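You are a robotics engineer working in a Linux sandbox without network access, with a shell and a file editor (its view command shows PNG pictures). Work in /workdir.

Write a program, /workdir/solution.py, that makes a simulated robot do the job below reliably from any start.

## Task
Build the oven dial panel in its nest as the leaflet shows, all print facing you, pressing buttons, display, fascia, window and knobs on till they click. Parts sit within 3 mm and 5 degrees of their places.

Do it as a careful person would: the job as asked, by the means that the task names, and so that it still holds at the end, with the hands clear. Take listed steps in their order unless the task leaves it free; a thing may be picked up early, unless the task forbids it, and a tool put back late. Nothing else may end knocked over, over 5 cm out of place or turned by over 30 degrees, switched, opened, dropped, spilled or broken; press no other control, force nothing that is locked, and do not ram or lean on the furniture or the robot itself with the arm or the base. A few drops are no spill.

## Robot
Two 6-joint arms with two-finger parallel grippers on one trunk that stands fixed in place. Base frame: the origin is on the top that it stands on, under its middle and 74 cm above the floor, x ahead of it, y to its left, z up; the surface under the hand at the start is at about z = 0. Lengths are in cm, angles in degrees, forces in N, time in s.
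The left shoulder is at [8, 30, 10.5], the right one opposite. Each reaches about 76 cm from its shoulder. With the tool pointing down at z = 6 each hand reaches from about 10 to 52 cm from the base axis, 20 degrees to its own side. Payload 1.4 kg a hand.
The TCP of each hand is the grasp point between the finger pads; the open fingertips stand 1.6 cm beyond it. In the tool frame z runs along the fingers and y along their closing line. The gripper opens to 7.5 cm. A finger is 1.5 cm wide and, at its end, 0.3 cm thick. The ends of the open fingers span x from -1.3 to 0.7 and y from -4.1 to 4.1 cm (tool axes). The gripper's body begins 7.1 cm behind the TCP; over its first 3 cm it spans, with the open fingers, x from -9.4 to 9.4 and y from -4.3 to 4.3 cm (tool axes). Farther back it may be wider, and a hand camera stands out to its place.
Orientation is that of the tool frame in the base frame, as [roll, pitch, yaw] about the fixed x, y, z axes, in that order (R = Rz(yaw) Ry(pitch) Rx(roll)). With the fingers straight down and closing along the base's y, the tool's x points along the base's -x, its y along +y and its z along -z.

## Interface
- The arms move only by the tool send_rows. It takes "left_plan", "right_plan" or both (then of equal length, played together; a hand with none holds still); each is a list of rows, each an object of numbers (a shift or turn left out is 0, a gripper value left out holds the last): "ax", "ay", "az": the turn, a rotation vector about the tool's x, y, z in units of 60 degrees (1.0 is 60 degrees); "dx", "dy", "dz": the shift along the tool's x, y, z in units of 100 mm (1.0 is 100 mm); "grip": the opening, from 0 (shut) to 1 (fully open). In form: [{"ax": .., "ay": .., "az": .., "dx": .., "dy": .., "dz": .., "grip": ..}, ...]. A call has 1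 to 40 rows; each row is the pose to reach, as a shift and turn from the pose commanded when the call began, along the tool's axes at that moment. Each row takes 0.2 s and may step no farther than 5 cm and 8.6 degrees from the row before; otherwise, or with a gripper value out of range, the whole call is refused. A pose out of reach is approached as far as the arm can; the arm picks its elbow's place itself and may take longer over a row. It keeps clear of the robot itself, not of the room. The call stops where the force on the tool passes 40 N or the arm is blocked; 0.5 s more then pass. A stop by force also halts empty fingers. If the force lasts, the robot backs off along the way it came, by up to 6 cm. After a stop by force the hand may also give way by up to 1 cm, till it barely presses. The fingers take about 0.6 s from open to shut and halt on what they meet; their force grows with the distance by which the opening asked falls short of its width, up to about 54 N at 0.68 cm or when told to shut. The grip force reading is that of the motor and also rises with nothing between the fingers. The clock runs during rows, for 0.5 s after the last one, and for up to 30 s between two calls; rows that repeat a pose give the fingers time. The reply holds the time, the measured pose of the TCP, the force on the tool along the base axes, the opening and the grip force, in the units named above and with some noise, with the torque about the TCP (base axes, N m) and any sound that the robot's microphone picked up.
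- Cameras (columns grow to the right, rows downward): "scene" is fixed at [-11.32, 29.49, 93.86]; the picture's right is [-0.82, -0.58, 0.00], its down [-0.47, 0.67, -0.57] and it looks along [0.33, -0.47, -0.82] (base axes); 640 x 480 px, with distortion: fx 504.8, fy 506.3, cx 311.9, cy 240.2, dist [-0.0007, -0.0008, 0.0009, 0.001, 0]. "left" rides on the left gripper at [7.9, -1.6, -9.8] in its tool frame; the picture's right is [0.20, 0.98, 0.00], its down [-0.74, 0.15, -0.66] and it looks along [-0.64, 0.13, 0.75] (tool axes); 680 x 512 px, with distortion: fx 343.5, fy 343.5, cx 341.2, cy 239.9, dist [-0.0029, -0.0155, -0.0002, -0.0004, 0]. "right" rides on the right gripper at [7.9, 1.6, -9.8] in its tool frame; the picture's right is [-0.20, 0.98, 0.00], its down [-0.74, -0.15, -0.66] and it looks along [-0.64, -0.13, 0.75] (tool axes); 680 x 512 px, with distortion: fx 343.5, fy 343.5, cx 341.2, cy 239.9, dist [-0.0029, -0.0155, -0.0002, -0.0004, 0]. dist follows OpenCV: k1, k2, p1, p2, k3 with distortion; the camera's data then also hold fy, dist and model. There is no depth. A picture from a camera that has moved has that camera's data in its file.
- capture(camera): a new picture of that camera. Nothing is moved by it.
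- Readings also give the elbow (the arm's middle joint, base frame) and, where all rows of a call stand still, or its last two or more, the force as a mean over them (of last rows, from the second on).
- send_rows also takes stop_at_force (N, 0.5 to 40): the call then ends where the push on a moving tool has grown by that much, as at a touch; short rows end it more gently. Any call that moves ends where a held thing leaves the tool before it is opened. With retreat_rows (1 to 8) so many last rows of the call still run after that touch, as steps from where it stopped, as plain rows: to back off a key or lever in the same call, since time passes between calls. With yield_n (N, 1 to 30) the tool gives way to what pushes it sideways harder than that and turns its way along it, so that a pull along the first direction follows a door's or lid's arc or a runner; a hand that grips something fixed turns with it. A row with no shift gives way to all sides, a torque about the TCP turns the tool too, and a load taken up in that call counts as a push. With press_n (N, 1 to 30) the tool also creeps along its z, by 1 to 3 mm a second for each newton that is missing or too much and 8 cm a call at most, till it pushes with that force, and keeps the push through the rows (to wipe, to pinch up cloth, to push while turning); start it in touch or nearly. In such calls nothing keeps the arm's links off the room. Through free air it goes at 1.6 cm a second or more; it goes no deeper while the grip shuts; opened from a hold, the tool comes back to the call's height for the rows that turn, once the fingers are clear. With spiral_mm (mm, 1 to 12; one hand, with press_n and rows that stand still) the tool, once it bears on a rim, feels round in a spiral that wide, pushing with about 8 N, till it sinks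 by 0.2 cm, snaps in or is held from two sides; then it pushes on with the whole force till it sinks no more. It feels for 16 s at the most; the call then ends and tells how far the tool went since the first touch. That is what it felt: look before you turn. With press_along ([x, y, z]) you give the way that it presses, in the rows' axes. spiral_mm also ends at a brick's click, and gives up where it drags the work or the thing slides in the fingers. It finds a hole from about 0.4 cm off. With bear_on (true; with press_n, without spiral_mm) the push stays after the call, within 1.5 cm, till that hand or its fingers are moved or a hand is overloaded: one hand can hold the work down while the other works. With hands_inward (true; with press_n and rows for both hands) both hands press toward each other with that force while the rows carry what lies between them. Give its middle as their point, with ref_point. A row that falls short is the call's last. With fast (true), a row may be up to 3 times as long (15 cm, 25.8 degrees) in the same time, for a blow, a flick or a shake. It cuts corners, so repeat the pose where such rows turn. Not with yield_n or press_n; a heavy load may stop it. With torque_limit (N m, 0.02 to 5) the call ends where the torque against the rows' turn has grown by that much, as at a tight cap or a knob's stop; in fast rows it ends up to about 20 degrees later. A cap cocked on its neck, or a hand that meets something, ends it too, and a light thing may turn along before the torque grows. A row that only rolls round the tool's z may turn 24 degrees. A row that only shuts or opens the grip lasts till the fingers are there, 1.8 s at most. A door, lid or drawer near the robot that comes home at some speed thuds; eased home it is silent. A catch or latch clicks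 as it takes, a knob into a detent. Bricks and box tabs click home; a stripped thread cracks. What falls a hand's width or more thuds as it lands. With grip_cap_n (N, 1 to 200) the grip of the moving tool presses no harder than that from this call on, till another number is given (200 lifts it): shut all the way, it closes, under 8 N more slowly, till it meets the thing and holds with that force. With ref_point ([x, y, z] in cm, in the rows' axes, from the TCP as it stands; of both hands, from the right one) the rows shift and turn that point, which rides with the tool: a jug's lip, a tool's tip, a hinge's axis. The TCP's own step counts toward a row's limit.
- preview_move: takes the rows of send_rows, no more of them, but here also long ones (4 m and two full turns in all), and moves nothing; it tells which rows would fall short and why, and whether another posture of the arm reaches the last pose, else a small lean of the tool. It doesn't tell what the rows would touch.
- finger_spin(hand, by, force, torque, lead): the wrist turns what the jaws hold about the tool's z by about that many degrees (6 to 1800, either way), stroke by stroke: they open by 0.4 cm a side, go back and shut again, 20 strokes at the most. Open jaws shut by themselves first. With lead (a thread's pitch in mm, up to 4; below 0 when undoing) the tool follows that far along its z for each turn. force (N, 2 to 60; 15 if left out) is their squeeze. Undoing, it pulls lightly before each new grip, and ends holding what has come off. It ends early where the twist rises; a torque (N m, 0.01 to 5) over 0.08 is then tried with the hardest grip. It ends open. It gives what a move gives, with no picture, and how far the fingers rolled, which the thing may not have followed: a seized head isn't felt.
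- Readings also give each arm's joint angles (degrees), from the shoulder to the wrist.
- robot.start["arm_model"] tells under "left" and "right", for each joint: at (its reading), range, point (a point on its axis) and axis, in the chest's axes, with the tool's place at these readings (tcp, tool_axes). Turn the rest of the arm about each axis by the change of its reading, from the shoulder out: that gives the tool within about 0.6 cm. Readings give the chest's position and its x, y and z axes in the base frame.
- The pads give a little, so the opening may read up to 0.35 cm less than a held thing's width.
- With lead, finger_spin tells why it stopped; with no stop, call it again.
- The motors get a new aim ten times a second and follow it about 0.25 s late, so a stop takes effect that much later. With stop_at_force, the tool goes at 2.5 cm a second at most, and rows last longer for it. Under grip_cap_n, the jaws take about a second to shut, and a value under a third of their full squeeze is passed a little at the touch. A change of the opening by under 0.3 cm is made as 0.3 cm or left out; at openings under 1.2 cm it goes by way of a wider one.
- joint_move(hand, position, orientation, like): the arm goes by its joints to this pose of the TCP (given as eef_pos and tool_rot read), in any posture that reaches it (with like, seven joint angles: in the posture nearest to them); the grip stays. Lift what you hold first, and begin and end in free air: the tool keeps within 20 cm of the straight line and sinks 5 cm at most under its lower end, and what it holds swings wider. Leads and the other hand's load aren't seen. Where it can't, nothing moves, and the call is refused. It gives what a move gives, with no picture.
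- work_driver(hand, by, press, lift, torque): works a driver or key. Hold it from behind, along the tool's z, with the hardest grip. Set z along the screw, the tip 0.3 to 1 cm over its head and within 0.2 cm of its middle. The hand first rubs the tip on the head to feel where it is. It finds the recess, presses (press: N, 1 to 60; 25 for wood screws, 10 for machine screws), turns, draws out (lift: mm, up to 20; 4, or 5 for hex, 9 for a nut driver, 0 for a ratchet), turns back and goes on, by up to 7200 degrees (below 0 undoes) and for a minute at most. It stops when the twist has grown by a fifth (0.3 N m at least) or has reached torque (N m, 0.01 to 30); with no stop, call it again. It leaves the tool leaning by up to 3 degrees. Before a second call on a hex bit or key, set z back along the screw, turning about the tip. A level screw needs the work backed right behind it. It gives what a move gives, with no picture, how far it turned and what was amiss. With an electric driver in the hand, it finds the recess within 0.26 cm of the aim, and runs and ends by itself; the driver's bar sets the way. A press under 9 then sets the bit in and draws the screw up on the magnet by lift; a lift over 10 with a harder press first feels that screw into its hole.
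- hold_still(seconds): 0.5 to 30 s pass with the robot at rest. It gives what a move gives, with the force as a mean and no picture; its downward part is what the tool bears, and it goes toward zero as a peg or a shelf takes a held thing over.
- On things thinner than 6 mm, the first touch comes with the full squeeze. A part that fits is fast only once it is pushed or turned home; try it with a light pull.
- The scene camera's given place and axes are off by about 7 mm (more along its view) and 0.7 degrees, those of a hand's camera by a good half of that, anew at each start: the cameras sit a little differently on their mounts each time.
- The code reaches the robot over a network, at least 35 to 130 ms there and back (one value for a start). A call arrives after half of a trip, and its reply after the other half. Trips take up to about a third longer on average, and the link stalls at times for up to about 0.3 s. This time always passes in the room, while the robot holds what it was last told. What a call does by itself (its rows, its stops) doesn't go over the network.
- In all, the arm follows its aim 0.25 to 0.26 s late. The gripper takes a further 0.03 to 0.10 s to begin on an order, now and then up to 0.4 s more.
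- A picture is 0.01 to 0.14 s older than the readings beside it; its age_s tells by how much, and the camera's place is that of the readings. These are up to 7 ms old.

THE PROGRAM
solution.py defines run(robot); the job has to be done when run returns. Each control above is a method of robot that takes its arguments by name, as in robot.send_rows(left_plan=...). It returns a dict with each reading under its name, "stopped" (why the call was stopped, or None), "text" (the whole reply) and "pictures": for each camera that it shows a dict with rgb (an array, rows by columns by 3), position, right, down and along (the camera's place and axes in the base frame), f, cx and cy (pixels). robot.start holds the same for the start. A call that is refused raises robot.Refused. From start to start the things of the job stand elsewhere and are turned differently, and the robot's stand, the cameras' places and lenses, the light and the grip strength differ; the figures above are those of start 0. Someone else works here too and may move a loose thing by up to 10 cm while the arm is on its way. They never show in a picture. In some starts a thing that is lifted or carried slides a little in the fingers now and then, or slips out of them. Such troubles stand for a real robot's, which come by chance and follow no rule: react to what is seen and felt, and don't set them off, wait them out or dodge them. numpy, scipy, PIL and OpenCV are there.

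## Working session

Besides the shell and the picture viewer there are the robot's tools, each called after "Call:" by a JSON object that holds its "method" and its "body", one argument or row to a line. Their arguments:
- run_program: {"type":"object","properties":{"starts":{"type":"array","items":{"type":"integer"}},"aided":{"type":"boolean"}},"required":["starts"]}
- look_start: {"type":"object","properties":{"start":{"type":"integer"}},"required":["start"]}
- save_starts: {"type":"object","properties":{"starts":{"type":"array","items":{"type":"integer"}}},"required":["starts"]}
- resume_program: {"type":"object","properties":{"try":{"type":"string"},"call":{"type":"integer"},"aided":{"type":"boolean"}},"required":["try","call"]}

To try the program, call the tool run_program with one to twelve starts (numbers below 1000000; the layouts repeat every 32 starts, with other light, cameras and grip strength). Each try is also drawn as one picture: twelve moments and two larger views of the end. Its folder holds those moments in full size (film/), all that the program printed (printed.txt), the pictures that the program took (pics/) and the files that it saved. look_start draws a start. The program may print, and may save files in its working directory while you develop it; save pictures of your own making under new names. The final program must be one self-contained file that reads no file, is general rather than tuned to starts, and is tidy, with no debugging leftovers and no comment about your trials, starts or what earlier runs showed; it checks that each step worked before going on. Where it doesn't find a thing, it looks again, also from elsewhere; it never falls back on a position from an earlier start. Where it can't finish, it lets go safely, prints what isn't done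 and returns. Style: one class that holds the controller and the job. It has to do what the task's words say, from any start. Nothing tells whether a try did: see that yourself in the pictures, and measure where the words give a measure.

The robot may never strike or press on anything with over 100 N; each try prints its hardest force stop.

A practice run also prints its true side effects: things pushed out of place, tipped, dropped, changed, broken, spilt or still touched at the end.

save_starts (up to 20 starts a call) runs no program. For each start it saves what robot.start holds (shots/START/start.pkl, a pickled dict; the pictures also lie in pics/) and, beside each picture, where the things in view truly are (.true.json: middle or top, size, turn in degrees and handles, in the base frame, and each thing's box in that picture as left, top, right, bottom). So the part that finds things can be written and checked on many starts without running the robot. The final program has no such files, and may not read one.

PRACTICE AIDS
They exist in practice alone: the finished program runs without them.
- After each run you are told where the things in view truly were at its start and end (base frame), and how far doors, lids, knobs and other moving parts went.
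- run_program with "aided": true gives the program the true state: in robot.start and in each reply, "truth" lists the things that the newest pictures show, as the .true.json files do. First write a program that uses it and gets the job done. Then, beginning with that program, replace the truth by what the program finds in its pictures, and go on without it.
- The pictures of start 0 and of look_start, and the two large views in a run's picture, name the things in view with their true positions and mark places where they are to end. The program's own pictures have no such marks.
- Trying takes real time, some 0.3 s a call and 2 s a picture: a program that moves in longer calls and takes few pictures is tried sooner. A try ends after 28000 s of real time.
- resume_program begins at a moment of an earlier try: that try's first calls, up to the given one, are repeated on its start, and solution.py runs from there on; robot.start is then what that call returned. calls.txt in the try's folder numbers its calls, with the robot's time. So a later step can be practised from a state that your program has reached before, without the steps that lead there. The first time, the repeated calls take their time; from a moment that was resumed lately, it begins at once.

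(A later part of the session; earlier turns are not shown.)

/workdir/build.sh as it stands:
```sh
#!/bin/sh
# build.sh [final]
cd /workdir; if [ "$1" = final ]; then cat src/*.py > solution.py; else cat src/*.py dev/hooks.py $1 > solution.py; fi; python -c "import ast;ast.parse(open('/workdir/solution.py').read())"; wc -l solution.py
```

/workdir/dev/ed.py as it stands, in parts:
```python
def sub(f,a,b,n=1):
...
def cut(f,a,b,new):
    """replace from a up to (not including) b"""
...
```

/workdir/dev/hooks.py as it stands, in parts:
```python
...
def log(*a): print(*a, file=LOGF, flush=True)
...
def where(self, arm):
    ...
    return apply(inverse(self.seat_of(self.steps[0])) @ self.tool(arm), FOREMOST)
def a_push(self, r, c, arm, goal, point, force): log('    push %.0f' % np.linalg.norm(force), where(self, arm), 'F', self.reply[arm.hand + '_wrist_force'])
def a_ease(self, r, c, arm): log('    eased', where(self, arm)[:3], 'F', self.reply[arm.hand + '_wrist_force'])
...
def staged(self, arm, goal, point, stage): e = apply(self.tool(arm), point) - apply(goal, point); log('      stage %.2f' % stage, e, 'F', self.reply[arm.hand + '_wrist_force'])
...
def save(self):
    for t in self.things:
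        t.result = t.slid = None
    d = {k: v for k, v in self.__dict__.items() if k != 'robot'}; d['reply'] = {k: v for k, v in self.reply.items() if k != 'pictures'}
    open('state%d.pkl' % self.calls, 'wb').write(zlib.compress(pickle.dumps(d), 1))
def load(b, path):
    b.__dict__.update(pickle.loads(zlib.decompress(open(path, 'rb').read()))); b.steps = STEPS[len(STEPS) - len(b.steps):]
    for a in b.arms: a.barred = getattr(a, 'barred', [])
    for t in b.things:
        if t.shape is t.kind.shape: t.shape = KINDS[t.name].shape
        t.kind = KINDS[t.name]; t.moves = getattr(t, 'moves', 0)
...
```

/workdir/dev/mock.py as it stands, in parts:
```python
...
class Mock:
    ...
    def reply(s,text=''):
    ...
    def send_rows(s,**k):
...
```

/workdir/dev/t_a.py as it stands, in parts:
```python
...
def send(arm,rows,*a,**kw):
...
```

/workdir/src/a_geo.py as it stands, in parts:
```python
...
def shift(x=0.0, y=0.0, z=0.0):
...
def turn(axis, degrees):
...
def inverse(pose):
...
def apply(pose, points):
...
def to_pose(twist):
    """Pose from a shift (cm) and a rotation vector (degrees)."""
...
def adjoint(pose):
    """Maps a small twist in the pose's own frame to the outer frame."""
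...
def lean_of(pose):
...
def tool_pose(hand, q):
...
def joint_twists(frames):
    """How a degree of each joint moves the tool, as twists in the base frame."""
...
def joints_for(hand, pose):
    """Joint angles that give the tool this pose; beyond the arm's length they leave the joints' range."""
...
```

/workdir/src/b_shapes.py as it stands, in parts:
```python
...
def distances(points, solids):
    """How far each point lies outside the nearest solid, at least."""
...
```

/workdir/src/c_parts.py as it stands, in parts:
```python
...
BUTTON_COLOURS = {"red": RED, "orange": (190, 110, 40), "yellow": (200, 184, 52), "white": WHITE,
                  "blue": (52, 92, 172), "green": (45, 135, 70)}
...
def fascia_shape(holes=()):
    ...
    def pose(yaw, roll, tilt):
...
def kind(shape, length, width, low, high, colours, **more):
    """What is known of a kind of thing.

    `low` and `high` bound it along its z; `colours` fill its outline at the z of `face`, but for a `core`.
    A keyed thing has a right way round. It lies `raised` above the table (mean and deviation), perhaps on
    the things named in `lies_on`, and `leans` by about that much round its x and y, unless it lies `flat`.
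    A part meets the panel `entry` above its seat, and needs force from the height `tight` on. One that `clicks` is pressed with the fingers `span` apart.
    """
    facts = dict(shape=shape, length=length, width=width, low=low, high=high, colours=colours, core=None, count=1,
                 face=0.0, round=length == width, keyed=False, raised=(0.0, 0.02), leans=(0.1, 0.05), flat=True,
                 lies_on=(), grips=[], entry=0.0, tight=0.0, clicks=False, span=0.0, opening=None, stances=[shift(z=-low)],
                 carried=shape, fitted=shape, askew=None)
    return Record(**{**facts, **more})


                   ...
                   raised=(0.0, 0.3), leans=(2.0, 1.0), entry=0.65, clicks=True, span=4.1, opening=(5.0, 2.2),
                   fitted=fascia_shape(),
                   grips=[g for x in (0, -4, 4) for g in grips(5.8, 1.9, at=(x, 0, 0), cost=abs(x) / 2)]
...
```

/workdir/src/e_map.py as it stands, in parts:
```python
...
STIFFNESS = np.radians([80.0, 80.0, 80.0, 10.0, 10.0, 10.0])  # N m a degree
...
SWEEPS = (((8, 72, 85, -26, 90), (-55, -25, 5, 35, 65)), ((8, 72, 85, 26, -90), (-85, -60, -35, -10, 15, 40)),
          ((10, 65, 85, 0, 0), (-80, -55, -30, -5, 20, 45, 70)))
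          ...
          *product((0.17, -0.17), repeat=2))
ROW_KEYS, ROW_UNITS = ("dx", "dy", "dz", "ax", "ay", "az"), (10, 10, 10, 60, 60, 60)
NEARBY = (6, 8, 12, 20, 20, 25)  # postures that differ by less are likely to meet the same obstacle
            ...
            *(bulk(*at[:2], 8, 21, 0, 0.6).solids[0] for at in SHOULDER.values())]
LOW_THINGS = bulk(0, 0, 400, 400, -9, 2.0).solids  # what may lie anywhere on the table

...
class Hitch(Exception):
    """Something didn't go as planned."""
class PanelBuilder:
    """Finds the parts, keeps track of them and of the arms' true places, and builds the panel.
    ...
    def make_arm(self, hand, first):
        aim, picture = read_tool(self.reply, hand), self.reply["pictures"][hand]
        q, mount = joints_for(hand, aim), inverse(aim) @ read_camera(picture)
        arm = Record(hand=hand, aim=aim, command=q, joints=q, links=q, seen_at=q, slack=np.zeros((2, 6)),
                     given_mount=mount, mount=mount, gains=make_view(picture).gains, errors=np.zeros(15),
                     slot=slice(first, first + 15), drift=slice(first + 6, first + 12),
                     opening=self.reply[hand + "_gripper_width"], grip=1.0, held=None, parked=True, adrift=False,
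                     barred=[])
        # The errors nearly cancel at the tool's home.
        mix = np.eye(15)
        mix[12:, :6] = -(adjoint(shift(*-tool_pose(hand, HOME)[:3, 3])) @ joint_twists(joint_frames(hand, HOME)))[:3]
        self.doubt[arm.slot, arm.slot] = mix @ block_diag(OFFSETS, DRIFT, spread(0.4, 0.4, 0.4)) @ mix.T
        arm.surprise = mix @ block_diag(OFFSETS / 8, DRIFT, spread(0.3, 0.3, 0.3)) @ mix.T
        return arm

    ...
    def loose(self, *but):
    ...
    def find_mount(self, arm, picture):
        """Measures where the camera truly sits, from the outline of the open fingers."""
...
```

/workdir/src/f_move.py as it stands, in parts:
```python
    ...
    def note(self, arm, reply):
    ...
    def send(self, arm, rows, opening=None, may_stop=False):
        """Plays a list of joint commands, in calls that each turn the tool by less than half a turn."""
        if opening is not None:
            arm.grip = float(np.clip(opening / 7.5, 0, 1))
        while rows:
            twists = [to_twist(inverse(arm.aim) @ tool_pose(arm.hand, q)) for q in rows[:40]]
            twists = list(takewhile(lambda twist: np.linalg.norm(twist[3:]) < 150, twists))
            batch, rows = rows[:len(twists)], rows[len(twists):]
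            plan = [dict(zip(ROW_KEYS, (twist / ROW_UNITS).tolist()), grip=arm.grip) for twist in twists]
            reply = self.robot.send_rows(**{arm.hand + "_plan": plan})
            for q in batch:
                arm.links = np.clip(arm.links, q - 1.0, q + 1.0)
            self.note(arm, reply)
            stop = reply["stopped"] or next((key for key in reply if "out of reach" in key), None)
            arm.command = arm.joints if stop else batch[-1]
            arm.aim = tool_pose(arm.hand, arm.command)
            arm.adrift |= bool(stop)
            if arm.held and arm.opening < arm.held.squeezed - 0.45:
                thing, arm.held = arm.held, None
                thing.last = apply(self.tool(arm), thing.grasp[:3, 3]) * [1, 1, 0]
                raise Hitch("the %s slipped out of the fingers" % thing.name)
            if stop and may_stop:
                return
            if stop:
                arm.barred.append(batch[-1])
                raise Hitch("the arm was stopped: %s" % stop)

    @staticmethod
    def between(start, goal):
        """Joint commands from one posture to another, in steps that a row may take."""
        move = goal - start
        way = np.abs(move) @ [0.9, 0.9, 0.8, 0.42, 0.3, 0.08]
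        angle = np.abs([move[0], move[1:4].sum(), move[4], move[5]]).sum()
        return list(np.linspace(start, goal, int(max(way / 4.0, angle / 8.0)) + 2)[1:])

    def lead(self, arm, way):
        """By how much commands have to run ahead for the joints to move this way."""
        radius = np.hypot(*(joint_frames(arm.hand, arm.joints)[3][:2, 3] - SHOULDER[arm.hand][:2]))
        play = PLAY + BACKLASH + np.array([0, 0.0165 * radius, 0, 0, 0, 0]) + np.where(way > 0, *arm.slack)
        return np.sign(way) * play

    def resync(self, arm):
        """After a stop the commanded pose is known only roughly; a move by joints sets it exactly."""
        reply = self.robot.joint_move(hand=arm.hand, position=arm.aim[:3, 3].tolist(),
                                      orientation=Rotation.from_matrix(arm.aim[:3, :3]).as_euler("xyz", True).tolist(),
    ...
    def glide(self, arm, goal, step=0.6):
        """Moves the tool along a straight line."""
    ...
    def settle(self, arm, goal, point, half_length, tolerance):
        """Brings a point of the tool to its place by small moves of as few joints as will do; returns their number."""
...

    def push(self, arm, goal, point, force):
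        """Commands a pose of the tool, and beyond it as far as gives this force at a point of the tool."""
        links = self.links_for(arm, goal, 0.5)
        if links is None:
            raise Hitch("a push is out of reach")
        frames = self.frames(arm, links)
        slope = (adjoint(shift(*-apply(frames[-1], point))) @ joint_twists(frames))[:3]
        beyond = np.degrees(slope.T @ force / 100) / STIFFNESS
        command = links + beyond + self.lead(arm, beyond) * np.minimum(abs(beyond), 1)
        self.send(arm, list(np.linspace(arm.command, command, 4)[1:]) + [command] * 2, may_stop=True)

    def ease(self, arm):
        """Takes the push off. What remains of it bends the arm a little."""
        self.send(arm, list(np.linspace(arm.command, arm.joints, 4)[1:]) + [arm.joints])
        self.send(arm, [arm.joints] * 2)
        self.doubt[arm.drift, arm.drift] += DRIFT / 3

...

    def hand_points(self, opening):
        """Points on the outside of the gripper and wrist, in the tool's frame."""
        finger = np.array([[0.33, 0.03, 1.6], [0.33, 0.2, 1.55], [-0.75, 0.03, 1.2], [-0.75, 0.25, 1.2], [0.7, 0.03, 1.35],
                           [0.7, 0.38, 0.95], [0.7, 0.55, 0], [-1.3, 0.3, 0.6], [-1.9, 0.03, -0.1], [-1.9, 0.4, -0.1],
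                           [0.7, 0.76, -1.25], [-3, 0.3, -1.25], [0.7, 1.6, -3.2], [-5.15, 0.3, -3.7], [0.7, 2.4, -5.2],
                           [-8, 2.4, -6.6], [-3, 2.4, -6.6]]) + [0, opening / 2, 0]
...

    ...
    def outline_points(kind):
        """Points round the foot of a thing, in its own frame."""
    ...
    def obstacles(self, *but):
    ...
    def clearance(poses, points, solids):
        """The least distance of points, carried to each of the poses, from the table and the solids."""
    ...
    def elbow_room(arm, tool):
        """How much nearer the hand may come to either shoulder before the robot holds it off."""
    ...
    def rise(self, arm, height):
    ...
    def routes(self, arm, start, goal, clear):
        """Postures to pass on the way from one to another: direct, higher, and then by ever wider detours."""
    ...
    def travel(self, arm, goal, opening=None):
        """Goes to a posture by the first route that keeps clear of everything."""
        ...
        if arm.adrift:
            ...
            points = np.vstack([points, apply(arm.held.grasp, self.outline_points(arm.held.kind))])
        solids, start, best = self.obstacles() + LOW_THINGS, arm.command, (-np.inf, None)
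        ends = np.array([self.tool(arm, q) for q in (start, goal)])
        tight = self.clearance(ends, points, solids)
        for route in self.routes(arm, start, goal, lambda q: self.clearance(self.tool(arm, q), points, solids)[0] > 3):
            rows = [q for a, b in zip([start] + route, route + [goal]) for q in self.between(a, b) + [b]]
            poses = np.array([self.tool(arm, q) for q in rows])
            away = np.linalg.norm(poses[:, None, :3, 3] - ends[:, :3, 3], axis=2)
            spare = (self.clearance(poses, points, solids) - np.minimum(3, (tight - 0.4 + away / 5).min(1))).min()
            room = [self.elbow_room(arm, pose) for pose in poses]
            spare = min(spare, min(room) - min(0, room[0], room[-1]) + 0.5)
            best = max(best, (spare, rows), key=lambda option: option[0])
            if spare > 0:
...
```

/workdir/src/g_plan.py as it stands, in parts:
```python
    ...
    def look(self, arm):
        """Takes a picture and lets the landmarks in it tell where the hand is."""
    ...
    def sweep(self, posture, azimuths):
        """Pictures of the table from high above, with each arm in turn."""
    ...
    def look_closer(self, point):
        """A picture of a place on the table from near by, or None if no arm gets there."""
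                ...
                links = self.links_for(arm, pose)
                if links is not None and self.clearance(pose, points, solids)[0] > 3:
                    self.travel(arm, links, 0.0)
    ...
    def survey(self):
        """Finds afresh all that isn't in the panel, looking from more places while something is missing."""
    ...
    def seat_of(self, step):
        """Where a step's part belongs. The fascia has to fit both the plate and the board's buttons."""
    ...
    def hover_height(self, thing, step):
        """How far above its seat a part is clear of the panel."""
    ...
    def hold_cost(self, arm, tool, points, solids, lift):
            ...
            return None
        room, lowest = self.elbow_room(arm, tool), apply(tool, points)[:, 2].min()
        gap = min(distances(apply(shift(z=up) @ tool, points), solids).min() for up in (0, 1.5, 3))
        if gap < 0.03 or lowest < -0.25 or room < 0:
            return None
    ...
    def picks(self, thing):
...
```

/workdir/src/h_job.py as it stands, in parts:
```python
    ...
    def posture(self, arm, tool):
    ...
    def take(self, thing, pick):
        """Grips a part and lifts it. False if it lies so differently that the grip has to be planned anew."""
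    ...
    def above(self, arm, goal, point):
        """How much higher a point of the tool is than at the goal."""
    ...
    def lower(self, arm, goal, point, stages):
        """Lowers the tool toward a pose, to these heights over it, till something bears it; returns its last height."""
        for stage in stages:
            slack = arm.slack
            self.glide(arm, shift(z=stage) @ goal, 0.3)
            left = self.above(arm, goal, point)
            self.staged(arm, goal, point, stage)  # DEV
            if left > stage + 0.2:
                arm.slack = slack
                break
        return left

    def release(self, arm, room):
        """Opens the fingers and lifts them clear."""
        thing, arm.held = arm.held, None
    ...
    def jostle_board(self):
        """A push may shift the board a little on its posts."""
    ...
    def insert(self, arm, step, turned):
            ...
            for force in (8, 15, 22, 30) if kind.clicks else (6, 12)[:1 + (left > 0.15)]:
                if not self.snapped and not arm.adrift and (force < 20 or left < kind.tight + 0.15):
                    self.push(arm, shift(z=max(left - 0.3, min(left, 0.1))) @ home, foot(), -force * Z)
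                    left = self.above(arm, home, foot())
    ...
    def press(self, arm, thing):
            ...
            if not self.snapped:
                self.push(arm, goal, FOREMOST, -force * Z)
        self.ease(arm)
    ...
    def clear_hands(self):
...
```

```bash
cd /workdir/dev && export OMP_NUM_THREADS=1 OPENBLAS_NUM_THREADS=1 && cat ed.py && python - <<'E'
from ed import *
# wrist and forearm in their own frames
cut('f',"    def hand_points(self, opening):","    @staticmethod\n    def outline_points",'''    @staticmethod
    def hand_points(opening):
        """Points on the outside of the gripper and its camera, in the tool's frame."""
        finger = np.array([[0.33, 0.03, 1.6], [0.33, 0.2, 1.55], [-0.75, 0.03, 1.2], [-0.75, 0.25, 1.2], [0.7, 0.03, 1.35],
                           [0.7, 0.38, 0.95], [0.7, 0.55, 0], [-1.3, 0.3, 0.6], [-1.9, 0.03, -0.1], [-1.9, 0.4, -0.1],
                           [0.7, 0.76, -1.25], [-3, 0.3, -1.25], [0.7, 1.6, -3.2], [-5.15, 0.3, -3.7], [0.7, 2.4, -5.2],
                           [-8, 2.4, -6.6], [-3, 2.4, -6.6]]) + [0, opening / 2, 0]
        body = [*product((-9.4, -4, 1), (-4.6, 0, 4.6), (-7.1,)), *product((6.5, 9.5), (-4, 4), (-8.3,)),
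                *product((11,), (-4, 4), (-10.1,)), *product((-9.4, -1), (-3, 3), (-13, -18))]
        return np.vstack([finger, finger * [1, -1, 1], body])

    def arm_points(self, arm, links, points):
        """Where points of the tool, and those of the wrist and the forearm, are in a posture."""
        frames = self.frames(arm, links)
        return np.vstack([apply(frames[-1], points), apply(frames[3], WRIST_POINTS), apply(frames[2], FOREARM_POINTS)])

''')
sub('e',"LOW_THINGS =","WRIST_POINTS = [*product((4, 9.8), (-3, 3), (-10.4, -4.4)), *product((-3.5, 3.5), (-3.5, 3.5), (3,))]\nFOREARM_POINTS = [(x, y, z) for x in (5, 11, 17) for y in (-3, 3) for z in (3, 9)]\nLOW_THINGS =")
cut('f',"    @staticmethod\n    def clearance","    @staticmethod\n    def elbow_room",'''    def clearance(self, arm, links, points, solids):
        """The least distance of the arm, with these points of its tool, from the table and the solids."""
        points = self.arm_points(arm, links, points)
        return min(distances(points, solids).min(), points[:, 2].min())

''')
cut('f',"        solids, start, best = self.obstacles() + LOW_THINGS","            best = max(best",'''        solids, start, best = self.obstacles() + LOW_THINGS, arm.command, (-np.inf, None)
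        ends = np.array([self.tool(arm, q)[:3, 3] for q in (start, goal)])
        tight = np.array([self.clearance(arm, q, points, solids) for q in (start, goal)])
        for route in self.routes(arm, start, goal, lambda q: self.clearance(arm, q, points, solids) > 3):
            rows = [q for a, b in zip([start] + route, route + [goal]) for q in self.between(a, b) + [b]]
            poses = np.array([self.tool(arm, q) for q in rows])
            needed = np.minimum(3, (tight - 0.4 + np.linalg.norm(poses[:, None, :3, 3] - ends, axis=2) / 5).min(1))
            spare = min(self.clearance(arm, q, points, solids) - gap for q, gap in zip(rows, needed))
            room = [self.elbow_room(arm, pose) for pose in poses]
            spare = min(spare, min(room) - min(0, room[0], room[-1]) + 0.5)
''')
sub('g',"self.clearance(pose, points, solids)[0] > 3","self.clearance(arm, links, points, solids) > 3")
sub('g',"""        room, lowest = self.elbow_room(arm, tool), apply(tool, points)[:, 2].min()
        gap = min(distances(apply(shift(z=up) @ tool, points), solids).min() for up in (0, 1.5, 3))
""","""        room, points = self.elbow_room(arm, tool), self.arm_points(arm, links, points)
        gap, lowest = min(distances(points + up * Z, solids).min() for up in (0, 1.5, 3)), points[:, 2].min()
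""")
# leaning
sub('f',"""            if stop and may_stop:
                return
            if stop:
""","""            leant, arm.leaning = arm.leaning, "leant on" in reply["text"]
            if stop and may_stop:
                return
            if stop or arm.leaning and not leant:
""")
sub('f','''raise Hitch("the arm was stopped: %s" % stop)''','''raise Hitch("the arm met something: %s" % (stop or "it leant on it"))''')
sub('e',"barred=[])","leaning=False, barred=[])")
sub('k',"a.barred = getattr(a, 'barred', [])","a.leaning = False")
# push with loads
cut('f',"    def push(self","    def ease(self",'''    def push(self, arm, goal, point, force, rubs=()):
        """Commands a pose of the tool, and beyond it as far as gives a downward force at a point of the tool.

        Each of the `rubs` adds a force along x and y and a torque (N m) about z, for one row.
        """
        links = self.posture(arm, goal)
        frames = self.frames(arm, links)
        slope = adjoint(shift(*-apply(frames[-1], point))) @ joint_twists(frames)
        loads = np.array([(x, y, -force, 0, 0, torque) for x, y, torque in ((0, 0, 0), *rubs, (0, 0, 0))])
        beyond = np.hstack([np.degrees(loads[:, :3] / 100), loads[:, 3:]]) @ slope / STIFFNESS
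        commands = [links + some + self.lead(arm, some) * np.minimum(abs(some), 1) for some in beyond]
        self.send(arm, [*np.linspace(arm.command, commands[0], 4)[1:], *commands[1:], commands[-1]], may_stop=True)

''')
sub('h',"foot(), -force * Z)","foot(), force)")
sub('h',"FOREMOST, -force * Z)","FOREMOST, force)")
sub('h',"(force < 20 or left < kind.tight + 0.15)","(force < 20 or left < 0.25)")
cut('h',"        for stage in stages:\n            slack","        return left\n",'''        for stage in stages:
            slack = arm.slack
            for _ in range(2):  # friction in the joints may hold the tool back once
                self.glide(arm, shift(z=stage) @ goal, 0.3)
                left = self.above(arm, goal, point)
                self.staged(arm, goal, point, stage)  # DEV
                if left < stage + 0.2:
                    break
            else:
                arm.slack = slack
                break
''')
sub('k',"def a_push(self, r, c, arm, goal, point, force): log('    push %.0f' % np.linalg.norm(force),","def a_push(self, r, c, arm, goal, point, force, rubs=()): log('    %s %.0f' % ('rub' if len(rubs) else 'push', force),")
E
cat > /tmp/x_rub.py <<'E'

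RESUME='/workdir/runs/020_start82/state474.pkl'
def insert(self, arm, step, turned):
    thing, kind = arm.held, arm.held.kind
    def goal(height, o=(0, 0, 0)): return self.seat_of(step) @ shift(o[0], o[1], height) @ turn(Z, o[2]) @ turned @ inverse(thing.grasp)
    def foot(): return apply(thing.grasp, [0, 0, kind.low])
    hover = self.hover_height(thing, step)
    self.travel(arm, self.posture(arm, goal(hover))); self.look(arm); self.glide(arm, goal(hover - 0.5))
    def pattern(side, torque, n=32):
        t = np.arange(1, n + 1); env = np.minimum(1, np.minimum(t / 12, (n + 1 - t) / 4))
        return list(zip(side * env * np.cos(t * np.pi / 4), side * env * np.sin(t * np.pi / 4), torque * env * np.sin(t * 0.55)))
    tests = [(0, 0, 0), (0.15, 0, 0), (0, 0.15, 0), (0, -0.15, 0), (-0.15, 0, 0), (0, 0, 0.6), (0, 0, -0.6), (0.1, 0.1, 0.5)]
    for mode in ('A', 'B', 'S'):
      for o in tests:
        self.glide(arm, goal(kind.entry + 0.7, o))
        self.look(arm); self.settle(arm, goal(kind.entry + 0.55, o), foot(), kind.length / 2, 0.08)
        tool = self.tool(arm); home = shift(*(apply(goal(0, o), foot()) - apply(tool, foot()))) @ tool
        left = self.lower(arm, home, foot(), [0.9, 0.6, 0.0]); w0 = where(self, arm); self.snapped = False; rep = ''
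        if left > 0.2:
            if mode == 'S':
                r = self.robot.send_rows(**{arm.hand + '_plan': [dict(grip=0)] * 3}, press_n=9, spiral_mm=4); self.note(arm, r)
                rep = [l for l in r['text'].split('\n') if not l.startswith(('left', 'right', 'clock', 'chest', 'head', 'stops so far'))]
                arm.command = arm.joints; arm.aim = tool_pose(arm.hand, arm.command); self.resync(arm)
            else:
                self.push(arm, shift(z=left - 0.3) @ home, foot(), *((4, pattern(3, 0.15)) if mode == 'A' else (6, pattern(5, 0.3))))
            self.ease(arm)
        self.look(arm)
        log('RES', mode, o, w0, '->', where(self, arm), self.snapped, rep)
        if self.snapped: raise RuntimeError('snapped')
        self.rise(arm, kind.entry + 1.2 - self.above(arm, goal(0), foot())); self.jostle_board()
        if arm.adrift: self.resync(arm)
    raise RuntimeError('done')
PanelBuilder.insert = insert
E
cd .. && ./build.sh && cd dev && timeout 500 python mock.py 0 34 7 2>&1 | tail -5; cd ..; ./build.sh /tmp/x_rub.py
```

```text
def sub(f,a,b,n=1):
    f='/workdir/src/'+{'a':'a_geo','b':'b_shapes','c':'c_parts','d':'d_vision','e':'e_map','f':'f_move','g':'g_plan','h':'h_job','k':'../dev/hooks'}[f]+'.py'
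    s=open(f).read(); assert s.count(a)>=1,(f,a); assert n==0 or s.count(a)==1,('ambiguous',f,a); open(f,'w').write(s.replace(a,b))
def cut(f,a,b,new):
    """replace from a up to (not including) b"""
    f='/workdir/src/'+{'a':'a_geo','b':'b_shapes','c':'c_parts','d':'d_vision','e':'e_map','f':'f_move','g':'g_plan','h':'h_job','k':'../dev/hooks'}[f]+'.py'
    s=open(f).read(); assert s.count(a)==1,(f,a,s.count(a)); i=s.index(a); j=s.index(b,i) if b else len(s); open(f,'w').write(s[:i]+new+s[j:])
1786 solution.py
0 calls 438 t 7 [] relays ['board', 'display', 'window'] max cost 1.4
34 calls 468 t 15 [] relays ['plate', 'board', 'display', 'fascia'] max cost 1.4
7 calls 489 t 10 [] relays ['display', 'board', 'yellow', 'fascia', 'knob'] max cost 1.8
1819 solution.py
```

Call:
{"method": "resume_program", "body": {
  "try": "020_start82",
  "call": 474
}}

```text
start 82: the program ran to its end; ended at 882 s after 0 calls; force stops 0; side effects: none; picture: runs/021_start82/film.png
truly, at the start (base frame, cm): grey back plate middle [18.4, 52.9, 1.4], turned -102.0 degrees; dial board middle [46.2, 57.3, 2.6], turned 161.0 degrees; brass spacer middle [31.7, -8.4, 1.3], turned -92.0 degrees; brass spacer middle [31.6, -12.2, 1.3], turned -92.0 degrees; brass spacer middle [31.4, -16.0, 1.3], turned -92.0 degrees; brass spacer middle [31.3, -19.8, 1.3], turned -92.0 degrees; red button middle [26.1, -20.2, 1.3], turned -92.0 degrees; orange button middle [26.5, -8.2, 1.3], turned -92.0 degrees; yellow button middle [25.8, -28.2, 1.3], turned -92.0 degrees; white button middle [26.2, -16.2, 1.3], turned -92.0 degrees; blue button middle [25.9, -24.2, 1.3], turned -92.0 degrees; green button middle [26.4, -12.2, 1.3], turned -92.0 degrees; silver-topped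 knob middle [31.1, -23.9, 1.3], turned -92.0 degrees; silver-topped knob middle [31.0, -28.6, 1.3], turned -92.0 degrees; digit display middle [38.1, 32.3, 0.6], turned 113.0 degrees; black fascia middle [46.4, -22.7, 1.7], turned -80.0 degrees
truly, at the end (base frame, cm): grey back plate middle [28.5, 14.5, 2.2], turned -90.0 degrees; dial board middle [28.6, 14.5, 4.6], turned -90.0 degrees; brass spacer middle [27.2, 4.4, 2.0], turned -117.0 degrees; red button middle [28.6, 22.2, 4.4], turned -1.0 degrees; orange button middle [28.6, 20.4, 4.4], turned -167.0 degrees; yellow button middle [28.6, 18.6, 4.4], turned -61.0 degrees; white button middle [28.6, 10.4, 4.4], turned 59.0 degrees; green button middle [28.6, 6.8, 4.4], turned 147.0 degrees; silver-topped knob middle [31.0, -28.6, 1.3], turned -92.0 degrees; digit display middle [28.6, 14.4, 3.8], turned -90.0 degrees; black fascia middle [13.5, -0.6, 1.7], turned -90.0 degrees; display window middle [44.3, 44.2, 1.4], turned -91.0 degrees; panel parts tray middle [28.7, -18.3, 0.6], turned -92.0 degrees; board rest middle [40.6, 48.8, 0.7], turned -91.0 degrees
FAILED AttributeError("Can't get local object 'run.<locals>.<lambda>'") 4 left
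```

```bash
cd /workdir/dev && python - <<'E'
from ed import *
sub('k',"if k != 'robot'}","if k != 'robot' and not callable(v)}")
E
cd .. && ./build.sh /tmp/x_rub.py
```

```text
1819 solution.py
```

Call:
{"method": "resume_program", "body": {
  "try": "020_start82",
  "call": 474
}}

```text
start 82: the program ran to its end; ended at 1438 s after 318 calls; force stops 0; side effects: kd fascia is still touched; picture: runs/022_start82/film.png
truly, at the start (base frame, cm): grey back plate middle [18.4, 52.9, 1.4], turned -102.0 degrees; dial board middle [46.2, 57.3, 2.6], turned 161.0 degrees; brass spacer middle [31.7, -8.4, 1.3], turned -92.0 degrees; brass spacer middle [31.6, -12.2, 1.3], turned -92.0 degrees; brass spacer middle [31.4, -16.0, 1.3], turned -92.0 degrees; brass spacer middle [31.3, -19.8, 1.3], turned -92.0 degrees; red button middle [26.1, -20.2, 1.3], turned -92.0 degrees; orange button middle [26.5, -8.2, 1.3], turned -92.0 degrees; yellow button middle [25.8, -28.2, 1.3], turned -92.0 degrees; white button middle [26.2, -16.2, 1.3], turned -92.0 degrees; blue button middle [25.9, -24.2, 1.3], turned -92.0 degrees; green button middle [26.4, -12.2, 1.3], turned -92.0 degrees; silver-topped knob middle [31.1, -23.9, 1.3], turned -92.0 degrees; silver-topped knob middle [31.0, -28.6, 1.3], turned -92.0 degrees; digit display middle [38.1, 32.3, 0.6], turned 113.0 degrees; black fascia middle [46.4, -22.7, 1.7], turned -80.0 degrees
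truly, at the end (base frame, cm): grey back plate middle [28.5, 14.5, 2.2], turned -90.0 degrees; dial board middle [28.4, 14.6, 4.6], turned -90.0 degrees; red button middle [28.4, 22.3, 4.4], turned -1.0 degrees; orange button middle [28.4, 20.5, 4.4], turned -167.0 degrees; yellow button middle [28.4, 18.7, 4.4], turned -61.0 degrees; white button middle [28.4, 10.5, 4.4], turned 59.0 degrees; blue button middle [28.4, 8.7, 4.4], turned -107.0 degrees; green button middle [28.4, 6.9, 4.4], turned 147.0 degrees; silver-topped knob middle [31.1, -23.9, 1.3], turned -92.0 degrees; silver-topped knob middle [31.0, -28.6, 1.3], turned -92.0 degrees; digit display middle [28.4, 14.6, 3.8], turned -90.0 degrees; black fascia middle [28.3, 14.6, 5.4], turned -90.0 degrees; display window middle [44.3, 44.2, 1.4], turned -91.0 degrees; leaflet middle [59.8, 19.6, 13.3], turned -87.0 degrees; panel parts tray middle [28.7, -18.3, 0.6], turned -92.0 degrees; board rest middle [40.6, 48.8, 0.7], turned -91.0 degrees
FAILED RuntimeError('done') 4 left
slid fascia; slid fascia; slid fascia
```

```bash
cd /workdir && grep "^RES" runs/022_start82/log.txt | sed 's/  */ /g' | cut -c1-330
```

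```text
RES A (0, 0, 0) [ 0.12 0.15 0.37 -0.31 -0.15 0.17] -> [ 0.04 0.06 -0.15 -0.51 -0.01 0.16] False 
RES A (0.15, 0, 0) [ 0.13 0.02 0.3 -0.13 -0.06 0.13] -> [-0.14 -0.09 0.48 -0.31 0.74 0.23] False 
RES A (0, 0.15, 0) [ 0.12 0.18 0.55 0.07 -0.05 0.22] -> [ 0.05 0.01 0.49 -0.26 -0.09 0.71] False 
RES A (0, -0.15, 0) [ 0.13 -0.08 0.44 0.09 -0.08 -0.25] -> [ 0.1 -0.02 0.46 0.2 -0.1 0.09] False 
RES A (-0.15, 0, 0) [-0.13 -0.05 0.05 -0.19 0.37 -0.18] -> [-0.16 -0.03 0.05 -0.33 0.37 -0.16] False 
RES A (0, 0, 0.6) [ 0.04 0.09 0.44 0.07 -0.08 0.67] -> [-0.02 0.01 0.44 0.03 -0.14 1.16] False 
RES A (0, 0, -0.6) [ 0.14 0.05 0.43 0.36 -0.11 -0.77] -> [ 0.08 -0.01 0.41 0.08 -0.18 -0.24] False 
RES A (0.1, 0.1, 0.5) [ 0.14 0.14 0.4 0.12 -0.29 0.49] -> [ 0.05 0.09 0.41 -0.16 -0.11 0.93] False 
RES B (0, 0, 0) [ 0.02 0.14 0.4 0.05 -0.3 -0.23] -> [-0. -0.09 -0.04 -0.39 -0.21 -0.42] False 
RES B (0.15, 0, 0) [ 0.22 0.08 0.45 0.12 -0.22 0.05] -> [-0.04 -0.13 0.43 0. 0.65 0.08] False 
RES B (0, 0.15, 0) [0.09 0.19 0.47 0.24 0.07 0.16] -> [ 0.11 0.02 -0.12 -0.83 -0.19 -0.27] False 
RES B (0, -0.15, 0) [ 0.07 -0.07 0.37 0.07 -0.16 -0.15] -> [ 0.08 -0.07 -0.14 -0.6 -0.01 -0.36] False 
RES B (-0.15, 0, 0) [-0.08 0.08 0.41 -0.14 0.2 0.12] -> [ 0.06 -0.01 -0.14 -0.76 -0.32 -0.53] False 
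RES B (0, 0, 0.6) [ 0.03 -0.03 0.25 -0.02 0.43 0.51] -> [ 0.14 -0.04 -0.07 -0.66 0.16 -0.28] False 
RES B (0, 0, -0.6) [-0.01 -0.01 -0. -0.31 0.2 -0.43] -> [ 0.02 -0.01 0.02 -0.86 0.2 -0.48] False 
RES B (0.1, 0.1, 0.5) [ 0.21 0.18 1.22 0.63 -0.32 0.53] -> [ 0.14 -0.01 -0.06 -1.07 0.37 -0.36] False 
RES S (0, 0, 0) [-0.01 0.03 0.16 0.2 -0.13 0.05] -> [ 0.04 0.02 0.21 0.28 -0.21 0.01] False 
RES S (0.15, 0, 0) [ 0.22 0.03 0.38 -0.1 -0.29 -0.05] -> [ 0.21 -0.12 0.43 2.51 -0.26 -0.33] False ['the left tool went since the first touch: [-0.03, 0.0, 0.01]']
RES S (0, 0.15, 0) [ 0.11 0.21 1.17 0.4 -0.36 0.28] -> [-0.25 -0. 0.46 -0.02 -0.24 0.38] False ['the left tool went since the first touch: [-0.17, 0.22, -0.76]', 'stopped in row 3 (left hand): it sank and bears again, or is held from two sides; the commanded pose is now the measured one']
RES S (0, -0.15, 0) [ 0.09 -0.08 0.39 -0.18 -0.22 -0.07] -> [-0.03 -0.26 0.47 2.06 -0.08 -0.02] False ['the left tool went since the first touch: [-0.06, 0.05, -0.04]']
RES S (-0.15, 0, 0) [-0.06 0.12 0.46 -0.06 -0.22 -0.05] -> [-0.19 0.03 0.39 -0.31 -0.29 0.03] False ['the left tool went since the first touch: [-0.06, 0.04, -0.06]']
RES S (0, 0, 0.6) [ 0.05 0.1 0.4 -0.27 -0.17 0.52] -> [-0.03 0.01 0.6 -2.25 0.15 0.21] False ['the left tool went since the first touch: [-0.04, 0.04, -0.04]']
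RES S (0, 0, -0.6) [-0.07 0.03 0.42 -0.3 -0.51 -0.62] -> [-0.15 0.02 0.16 -0.68 0.28 -0.03] False ['the left tool went since the first touch: [-0.07, 0.15, -0.18]']
RES S (0.1, 0.1, 0.5) [-0.04 0.03 0.47 -0.28 0.13 0.29] -> [-0.2 -0.11 0.23 1.07 0.69 0.6 ] False ['the left tool went since the first touch: [-0.19, 0.11, -0.18]']
```

```bash
cd /workdir/dev && export OMP_NUM_THREADS=1 OPENBLAS_NUM_THREADS=1 && python - <<'E'
from ed import *
sub('h',"            self.snapped = False\n            for force in (8,","""            self.snapped = False
            if kind.rubbed and 0.15 < left < 1.4:
                self.push(arm, shift(z=left - 0.3) @ home, foot(), 6, RUBS)
                left = self.above(arm, home, foot())
            for force in (8,""")
sub('c',"clicks=False, span=0.0,","clicks=False, rubbed=False, span=0.0,")
sub('c',"                   fitted=fascia_shape(),","                   rubbed=True, fitted=fascia_shape(),")
sub('e',"ROW_KEYS, ROW_UNITS","RUBS = [min(1, i / 10, (33 - i) / 4) * np.array([5.5 * np.cos(i * np.pi / 4), 5.5 * np.sin(i * np.pi / 4),\n                                                 0.32 * np.sin(i * 0.55)]) for i in range(1, 33)]\nROW_KEYS, ROW_UNITS")
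E
cat > /tmp/x_drop.py <<'E'

def build(self):
    for arm in self.arms: self.find_mount(arm, self.robot.start["pictures"][arm.hand])
    self.survey(); rng = np.random.default_rng(int(abs(self.named['plate'].pose[0, 3]) * 100)); real = self.robot.r.send_rows; drop = {}
    def send_rows(**kw):
        self.calls += 1
        if drop:
            plan = list(kw.values())[0]; k = int(rng.uniform(.1, .6) * len(plan)); arm = drop.pop('arm')
            for r in plan[k:k + 2]: r['grip'] = min(1, (arm.opening + 1.5) / 7.5)
            T = arm.aim @ to_pose(np.array([plan[k][x] for x in ROW_KEYS]) * ROW_UNITS); P = self.tool(arm, joints_for(arm.hand, T)) @ arm.held.grasp
            log('DROP', arm.held.name, P[:3, 3], 'lean %.0f' % lean_of(P), k, len(plan))
        return real(**kw)
    self.robot.send_rows = send_rows
    for name in ['spacer'] * 4 + list(BUTTON_COLOURS) + ['knob'] * 2 + ['window', 'display', 'board', 'plate', 'fascia']:
        try:
            t = next(t for t in self.loose() if t.name == name); pick = self.picks(t)[0]
            if not self.take(t, pick): continue
            arm = pick.arm; pts = self.hand_points(0)
            for _ in range(200):
                goal = np.array([rng.uniform(-50, 50), rng.uniform(0, 40), rng.uniform(70, 120), 0, 0, rng.uniform(-90, 90)]); goal[3] = 180 - goal[1] - goal[2]
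                if goal[3] < 85 and 8 < self.tool(arm, goal)[2, 3] < 11 and self.clearance(arm, goal, np.vstack([pts, apply(t.grasp, self.outline_points(t.kind))]), self.obstacles()) > 3 and abs(goal - arm.links)[0] > 25: break
            drop['arm'] = arm
            self.travel(arm, goal); self.send(arm, [arm.command] * 4)
            log('NOT DROPPED')
        except (Hitch, StopIteration, IndexError) as h: log('  h', h)
    self.clear_hands(); T = {}
    cap = self.robot.r.capture
    def capture(**kw):
        r = cap(**kw); TR.append(r['truth']); return r
    TR = []; self.robot.capture = capture; n0 = len(REC)
    self.sweep(*SWEEPS[0]); self.sweep(*SWEEPS[2])
    pickle.dump((n0, TR), open('truth.pkl', 'wb')); seen = []
    for tr in list(TR):
        for x in (tr if isinstance(tr, list) else sum(tr.values(), [])):
            p = np.array(x.get('middle', x.get('top')))
            if any(w in str(x.get('name', x)) for w in ('button', 'spacer', 'knob', 'display', 'fascia', 'plate', 'dial board')) and all(np.linalg.norm(p - s) > .3 for s in seen):
                seen.append(p); log('TRUE', len(REC), x)
                try: self.look_closer(p * [1, 1, 0])
                except Hitch as h: log('  h', h)
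    pickle.dump((n0, TR), open('truth.pkl', 'wb')); save(self); self.clear_hands()
PanelBuilder.build = build
E
cd .. && ./build.sh /tmp/x_drop.py; head -c 700 shots/3/pics/*scene.true.json
```

```text
1832 solution.py
{"time_s": 0.0, "things": [{"name": "grey back plate", "centre": [27.7, 60.1, 1.4], "size": [26.0, 5.8, 2.8], "yaw": 93.0, "tilt": 0, "foot_top_z": [0.0, 2.8], "box": [122, 246, 205, 273]}, {"name": "dial board", "centre": [29.6, 36.0, 3.1], "size": [24.8, 4.6, 3.3], "yaw": -144.0, "tilt": 0, "foot_top_z": [1.5, 4.8], "box": [201, 247, 252, 301]}, {"name": "brass spacer", "centre": [15.5, 11.4, 1.3], "size": [1.2, 1.2, 1.8], "yaw": -73.0, "tilt": 0, "foot_top_z": [0.4, 2.2], "box": [246, 330, 254, 343]}, {"name": "brass spacer", "centre": [16.6, 7.7, 1.3], "size": [1.2, 1.2, 1.8], "yaw": -73.0, "tilt": 0, "foot_top_z": [0.4, 2.2], "box": [266, 335, 273, 349]}, {"name": "brass spacer", "centr
```

```bash
cd /workdir && sed -i "s/x.get('middle', x.get('top'))/x.get('centre', [0,0,0])/; s/(tr if isinstance(tr, list) else sum(tr.values(), \[\]))/(tr if isinstance(tr, list) else tr['things'])/" /tmp/x_drop.py && grep -n "truth" dev/xlib.py dev/e6.py | head -5; python - <<'E'
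import pickle
L=pickle.load(open('/workdir/runs/005_start0/log.pkl','rb')); t=L[3][-1] if not isinstance(L[3],dict) else L[3]['truth']; print(type(t), str(t)[:300])
E
./build.sh /tmp/x_drop.py
```

```text
dev/xlib.py:68:        s.log.append((tag,c,r['pictures'][c],{k:v for k,v in s.last.items() if k not in('pictures','truth','text')},r.get('truth'))); print('cap',tag,len(s.log)-1)
dev/e6.py:9:    H=('left','right'); aim={h:tool(robot.start,h) for h in H}; st=Record(r={k:v for k,v in robot.start.items() if k not in('pictures','truth')})
dev/e6.py:18:            r=robot.send_rows(**plans); ts=ts[40:]; st.r={k:v for k,v in r.items() if k not in('pictures','truth')}
dev/e6.py:21:        r=robot.capture(camera=h); PIC.append((tag,h,r['pictures'][h],st.r,r.get('truth')))
dev/e6.py:22:    for h in H: PIC.append(('start',h,robot.start['pictures'][h],st.r,robot.start['truth']))
<class 'NoneType'> None
1832 solution.py
```

```bash
cd /workdir && python - <<'E'
import pickle
L=pickle.load(open('/workdir/runs/010_start2/log.pkl','rb')); t=L[5][-1]; print(type(t), str(t)[:400])
E
```

```text
<class 'list'> [{'name': 'grey back plate', 'centre': [16.6, 50.6, 1.4], 'size': [26.0, 5.8, 2.8], 'yaw': 136.0, 'tilt': 0, 'foot_top_z': [0.0, 2.8]}, {'name': 'dial board', 'centre': [43.0, 68.0, 1.9], 'size': [24.8, 4.6, 3.3], 'yaw': 169.0, 'tilt': 5, 'foot_top_z': [0.0, 3.7]}, {'name': 'brass spacer', 'centre': [22.8, 1.0, 1.3], 'size': [1.2, 1.2, 1.8], 'yaw': -69.0, 'tilt': 0, 'foot_top_z': [0.4, 2.2]}, {'na
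```

Call:
{"method": "run_program", "body": {
  "starts": [5,10,16,15],
  "aided": true
}}

```text
start 5: the program ran to its end; ended at 678 s after 294 calls; force stops 0; side effects: none; picture: runs/023_start5/film.png
truly, at the start (base frame, cm): grey back plate middle [21.2, 12.9, 1.4], turned 63.0 degrees; dial board middle [46.9, 24.9, 1.9], turned -65.0 degrees; brass spacer middle [30.6, -41.4, 1.3], turned -89.0 degrees; brass spacer middle [30.7, -45.2, 1.3], turned -89.0 degrees; brass spacer middle [30.8, -49.0, 1.3], turned -89.0 degrees; brass spacer middle [30.9, -52.8, 1.3], turned -89.0 degrees; red button middle [25.7, -53.6, 1.3], turned -89.0 degrees; orange button middle [25.4, -41.6, 1.3], turned -89.0 degrees; yellow button middle [25.9, -61.6, 1.3], turned -89.0 degrees; white button middle [25.6, -49.6, 1.3], turned -89.0 degrees; blue button middle [25.8, -57.6, 1.3], turned -89.0 degrees; green button middle [25.5, -45.6, 1.3], turned -89.0 degrees; silver-topped knob middle [31.0, -56.9, 1.3], turned -89.0 degrees; silver-topped knob middle [31.1, -61.6, 1.3], turned -89.0 degrees; digit display middle [40.8, -19.5, 0.6], turned 69.0 degrees; black fascia middle [41.6, -47.3, 1.7], turned -87.0 degrees
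truly, at the end (base frame, cm): grey back plate middle [24.9, 17.1, 1.6], turned 113.0 degrees; dial board middle [45.5, 33.2, 1.7], turned -73.0 degrees; brass spacer middle [35.4, -38.1, 0.6], turned -87.0 degrees; brass spacer middle [35.2, -41.4, 0.9], turned -69.0 degrees; brass spacer middle [31.7, -43.3, 1.0], turned -93.0 degrees; brass spacer middle [33.5, -49.3, 1.3], turned -77.0 degrees; red button middle [29.5, -50.2, 1.3], turned -89.0 degrees; orange button middle [28.7, -44.5, 1.1], turned -5.0 degrees; yellow button middle [37.5, -47.9, 0.7], turned -87.0 degrees; white button middle [27.6, -47.4, 1.3], turned -80.0 degrees; blue button middle [36.6, -46.4, 0.7], turned -62.0 degrees; green button middle [26.1, -40.8, 1.1], turned -79.0 degrees; silver-topped knob middle [32.0, -51.7, 1.3], turned -16.0 degrees; silver-topped knob middle [36.7, -52.5, 0.9], turned -60.0 degrees; digit display middle [35.4, -18.8, 1.2], turned 134.0 degrees; black fascia middle [43.1, -36.8, 1.7], turned -74.0 degrees

start 10: the program ran to its end; ended at 622 s after 266 calls; force stops 0; side effects: none; picture: runs/023_start10/film.png
truly, at the start (base frame, cm): grey back plate middle [21.1, 11.5, 1.4], turned -103.0 degrees; dial board middle [34.6, 12.3, 3.1], turned -92.0 degrees; brass spacer middle [22.0, -41.2, 1.3], turned -70.0 degrees; brass spacer middle [23.3, -44.7, 1.3], turned -70.0 degrees; brass spacer middle [24.6, -48.3, 1.3], turned -70.0 degrees; brass spacer middle [25.9, -51.9, 1.3], turned -70.0 degrees; red button middle [21.3, -54.2, 1.3], turned -70.0 degrees; orange button middle [17.1, -43.0, 1.3], turned -70.0 degrees; yellow button middle [24.1, -61.7, 1.3], turned -70.0 degrees; white button middle [19.9,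 -50.5, 1.3], turned -70.0 degrees; blue button middle [22.7, -58.0, 1.3], turned -70.0 degrees; green button middle [18.5, -46.7, 1.3], turned -70.0 degrees; silver-topped knob middle [27.4, -55.7, 1.3], turned -70.0 degrees; silver-topped knob middle [29.0, -60.1, 1.3], turned -70.0 degrees; black fascia middle [42.6, -49.9, 1.7], turned -102.0 degrees; display window middle [41.2, 7.5, 1.4], turned -92.0 degrees
truly, at the end (base frame, cm): grey back plate middle [26.1, 18.0, 2.1], turned -79.0 degrees; dial board middle [39.0, 21.1, 2.7], turned -58.0 degrees; brass spacer middle [22.0, -41.2, 1.3], turned -70.0 degrees; brass spacer middle [24.8, -50.2, 1.3], turned -69.0 degrees; brass spacer middle [30.8, -41.7, 0.9], turned -6.0 degrees; brass spacer middle [25.9, -51.9, 1.3], turned -70.0 degrees; red button middle [36.5, -41.5, 0.9], turned -5.0 degrees; orange button middle [27.6, -34.6, 0.7], turned -75.0 degrees; yellow button middle [29.8, -55.7, 1.1], turned -68.0 degrees; white button middle [20.6, -50.0, 1.3], turned -68.0 degrees; blue button middle [30.2, -48.3, 0.9], turned -3.0 degrees; green button middle [18.5, -46.7, 1.3], turned -70.0 degrees; silver-topped knob middle [27.3, -55.7, 1.3], turned -70.0 degrees; silver-topped knob middle [30.1, -59.0, 1.3], turned -63.0 degrees; digit display middle [41.7, -20.4, 0.7], turned -137.0 degrees; black fascia middle [42.3, -45.6, 1.7], turned -93.0 degrees

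start 16: the program ran to its end; ended at 736 s after 300 calls; force stops 0; side effects: none; picture: runs/023_start16/film.png
truly, at the start (base frame, cm): grey back plate middle [26.5, 56.0, 1.4], turned -90.0 degrees; dial board middle [17.6, 53.8, 1.7], turned -101.0 degrees; brass spacer middle [17.9, 4.9, 1.3], turned -62.0 degrees; brass spacer middle [19.7, 1.6, 1.3], turned -62.0 degrees; brass spacer middle [21.5, -1.7, 1.3], turned -62.0 degrees; brass spacer middle [23.3, -5.1, 1.3], turned -62.0 degrees; red button middle [19.0, -8.1, 1.3], turned -62.0 degrees; orange button middle [13.3, 2.5, 1.3], turned -62.0 degrees; yellow button middle [22.8, -15.1, 1.3], turned -62.0 degrees; white button middle [17.1, -4.6, 1.3], turned -62.0 degrees; blue button middle [20.9, -11.6, 1.3], turned -62.0 degrees; green button middle [15.2, -1.0, 1.3], turned -62.0 degrees; silver-topped knob middle [25.2, -8.7, 1.3], turned -62.0 degrees; silver-topped knob middle [27.5, -12.8, 1.3], turned -62.0 degrees; digit display middle [37.6, 46.5, 1.3], turned 96.0 degrees; black fascia middle [45.7, -10.7, 1.7], turned 136.0 degrees
truly, at the end (base frame, cm): grey back plate middle [32.2, 45.1, 3.2], turned -116.0 degrees; dial board middle [20.8, 50.6, 1.7], turned -88.0 degrees; brass spacer middle [21.0, 2.9, 1.0], turned -33.0 degrees; brass spacer middle [34.1, 14.2, 0.9], turned 4.0 degrees; brass spacer middle [24.2, -3.3, 1.3], turned -73.0 degrees; brass spacer middle [33.8, -5.5, 0.6], turned -63.0 degrees; orange button middle [24.1, 3.8, 0.9], turned -72.0 degrees; white button middle [26.9, 3.0, 0.9], turned -11.0 degrees; green button middle [15.9, -0.9, 1.3], turned -58.0 degrees; silver-topped knob middle [22.3, -6.6, 1.3], turned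 -12.0 degrees; digit display middle [38.2, 46.2, 1.3], turned 102.0 degrees; black fascia middle [44.9, -18.6, 1.7], turned 136.0 degrees; display window middle [43.0, 40.6, 0.5], turned -128.0 degrees; board rest middle [39.5, 54.5, 0.7], turned -90.0 degrees; leaflet middle [58.1, 25.0, 13.3], turned -86.0 degrees; panel parts tray middle [20.3, -5.1, 0.6], turned -62.0 degrees
replan display

start 15: the program ran to its end; ended at 664 s after 291 calls; force stops 0; side effects: none; picture: runs/023_start15/film.png
truly, at the start (base frame, cm): grey back plate middle [17.8, 49.5, 1.4], turned 73.0 degrees; dial board middle [33.5, 47.7, 3.1], turned -92.0 degrees; brass spacer middle [27.4, -9.2, 1.3], turned -93.0 degrees; brass spacer middle [27.2, -13.0, 1.3], turned -93.0 degrees; brass spacer middle [27.0, -16.8, 1.3], turned -93.0 degrees; brass spacer middle [26.8, -20.6, 1.3], turned -93.0 degrees; red button middle [21.6, -20.9, 1.3], turned -93.0 degrees; orange button middle [22.2, -9.0, 1.3], turned -93.0 degrees; yellow button middle [21.2, -28.9, 1.3], turned -93.0 degrees; white button middle [21.8, -16.9, 1.3], turned -93.0 degrees; blue button middle [21.4, -24.9, 1.3], turned -93.0 degrees; green button middle [22.0, -12.9, 1.3], turned -93.0 degrees; silver-topped knob middle [26.6, -24.7, 1.3], turned -93.0 degrees; silver-topped knob middle [26.4, -29.4, 1.3], turned -93.0 degrees; digit display middle [50.8, 48.1, 0.6], turned 118.0 degrees; black fascia middle [53.0, -25.7, 1.7], turned 82.0 degrees
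truly, at the end (base frame, cm): grey back plate middle [21.2, 50.2, 2.2], turned 41.0 degrees; dial board middle [33.5, 47.7, 3.1], turned -92.0 degrees; brass spacer middle [32.5, -19.2, 0.9], turned -106.0 degrees; brass spacer middle [33.5, -16.1, 0.9], turned -81.0 degrees; brass spacer middle [35.0, -23.6, 0.9], turned -67.0 degrees; brass spacer middle [32.4, -34.3, 0.9], turned -175.0 degrees; red button middle [36.6, -29.3, 0.7], turned -90.0 degrees; orange button middle [24.4, -7.5, 1.3], turned -83.0 degrees; yellow button middle [29.0, -39.2, 0.7], turned -58.0 degrees; blue button middle [23.2, -25.8, 1.3], turned -107.0 degrees; green button middle [27.3, -15.7, 1.3], turned -111.0 degrees; silver-topped knob middle [26.6, -24.7, 1.3], turned -93.0 degrees; silver-topped knob middle [28.9, -17.6, 1.3], turned -97.0 degrees; digit display middle [48.1, 26.8, 0.6], turned -82.0 degrees; black fascia middle [46.6, -21.8, 1.7], turned 114.0 degrees; display window middle [40.1, 43.0, 1.4], turned -92.0 degrees
```

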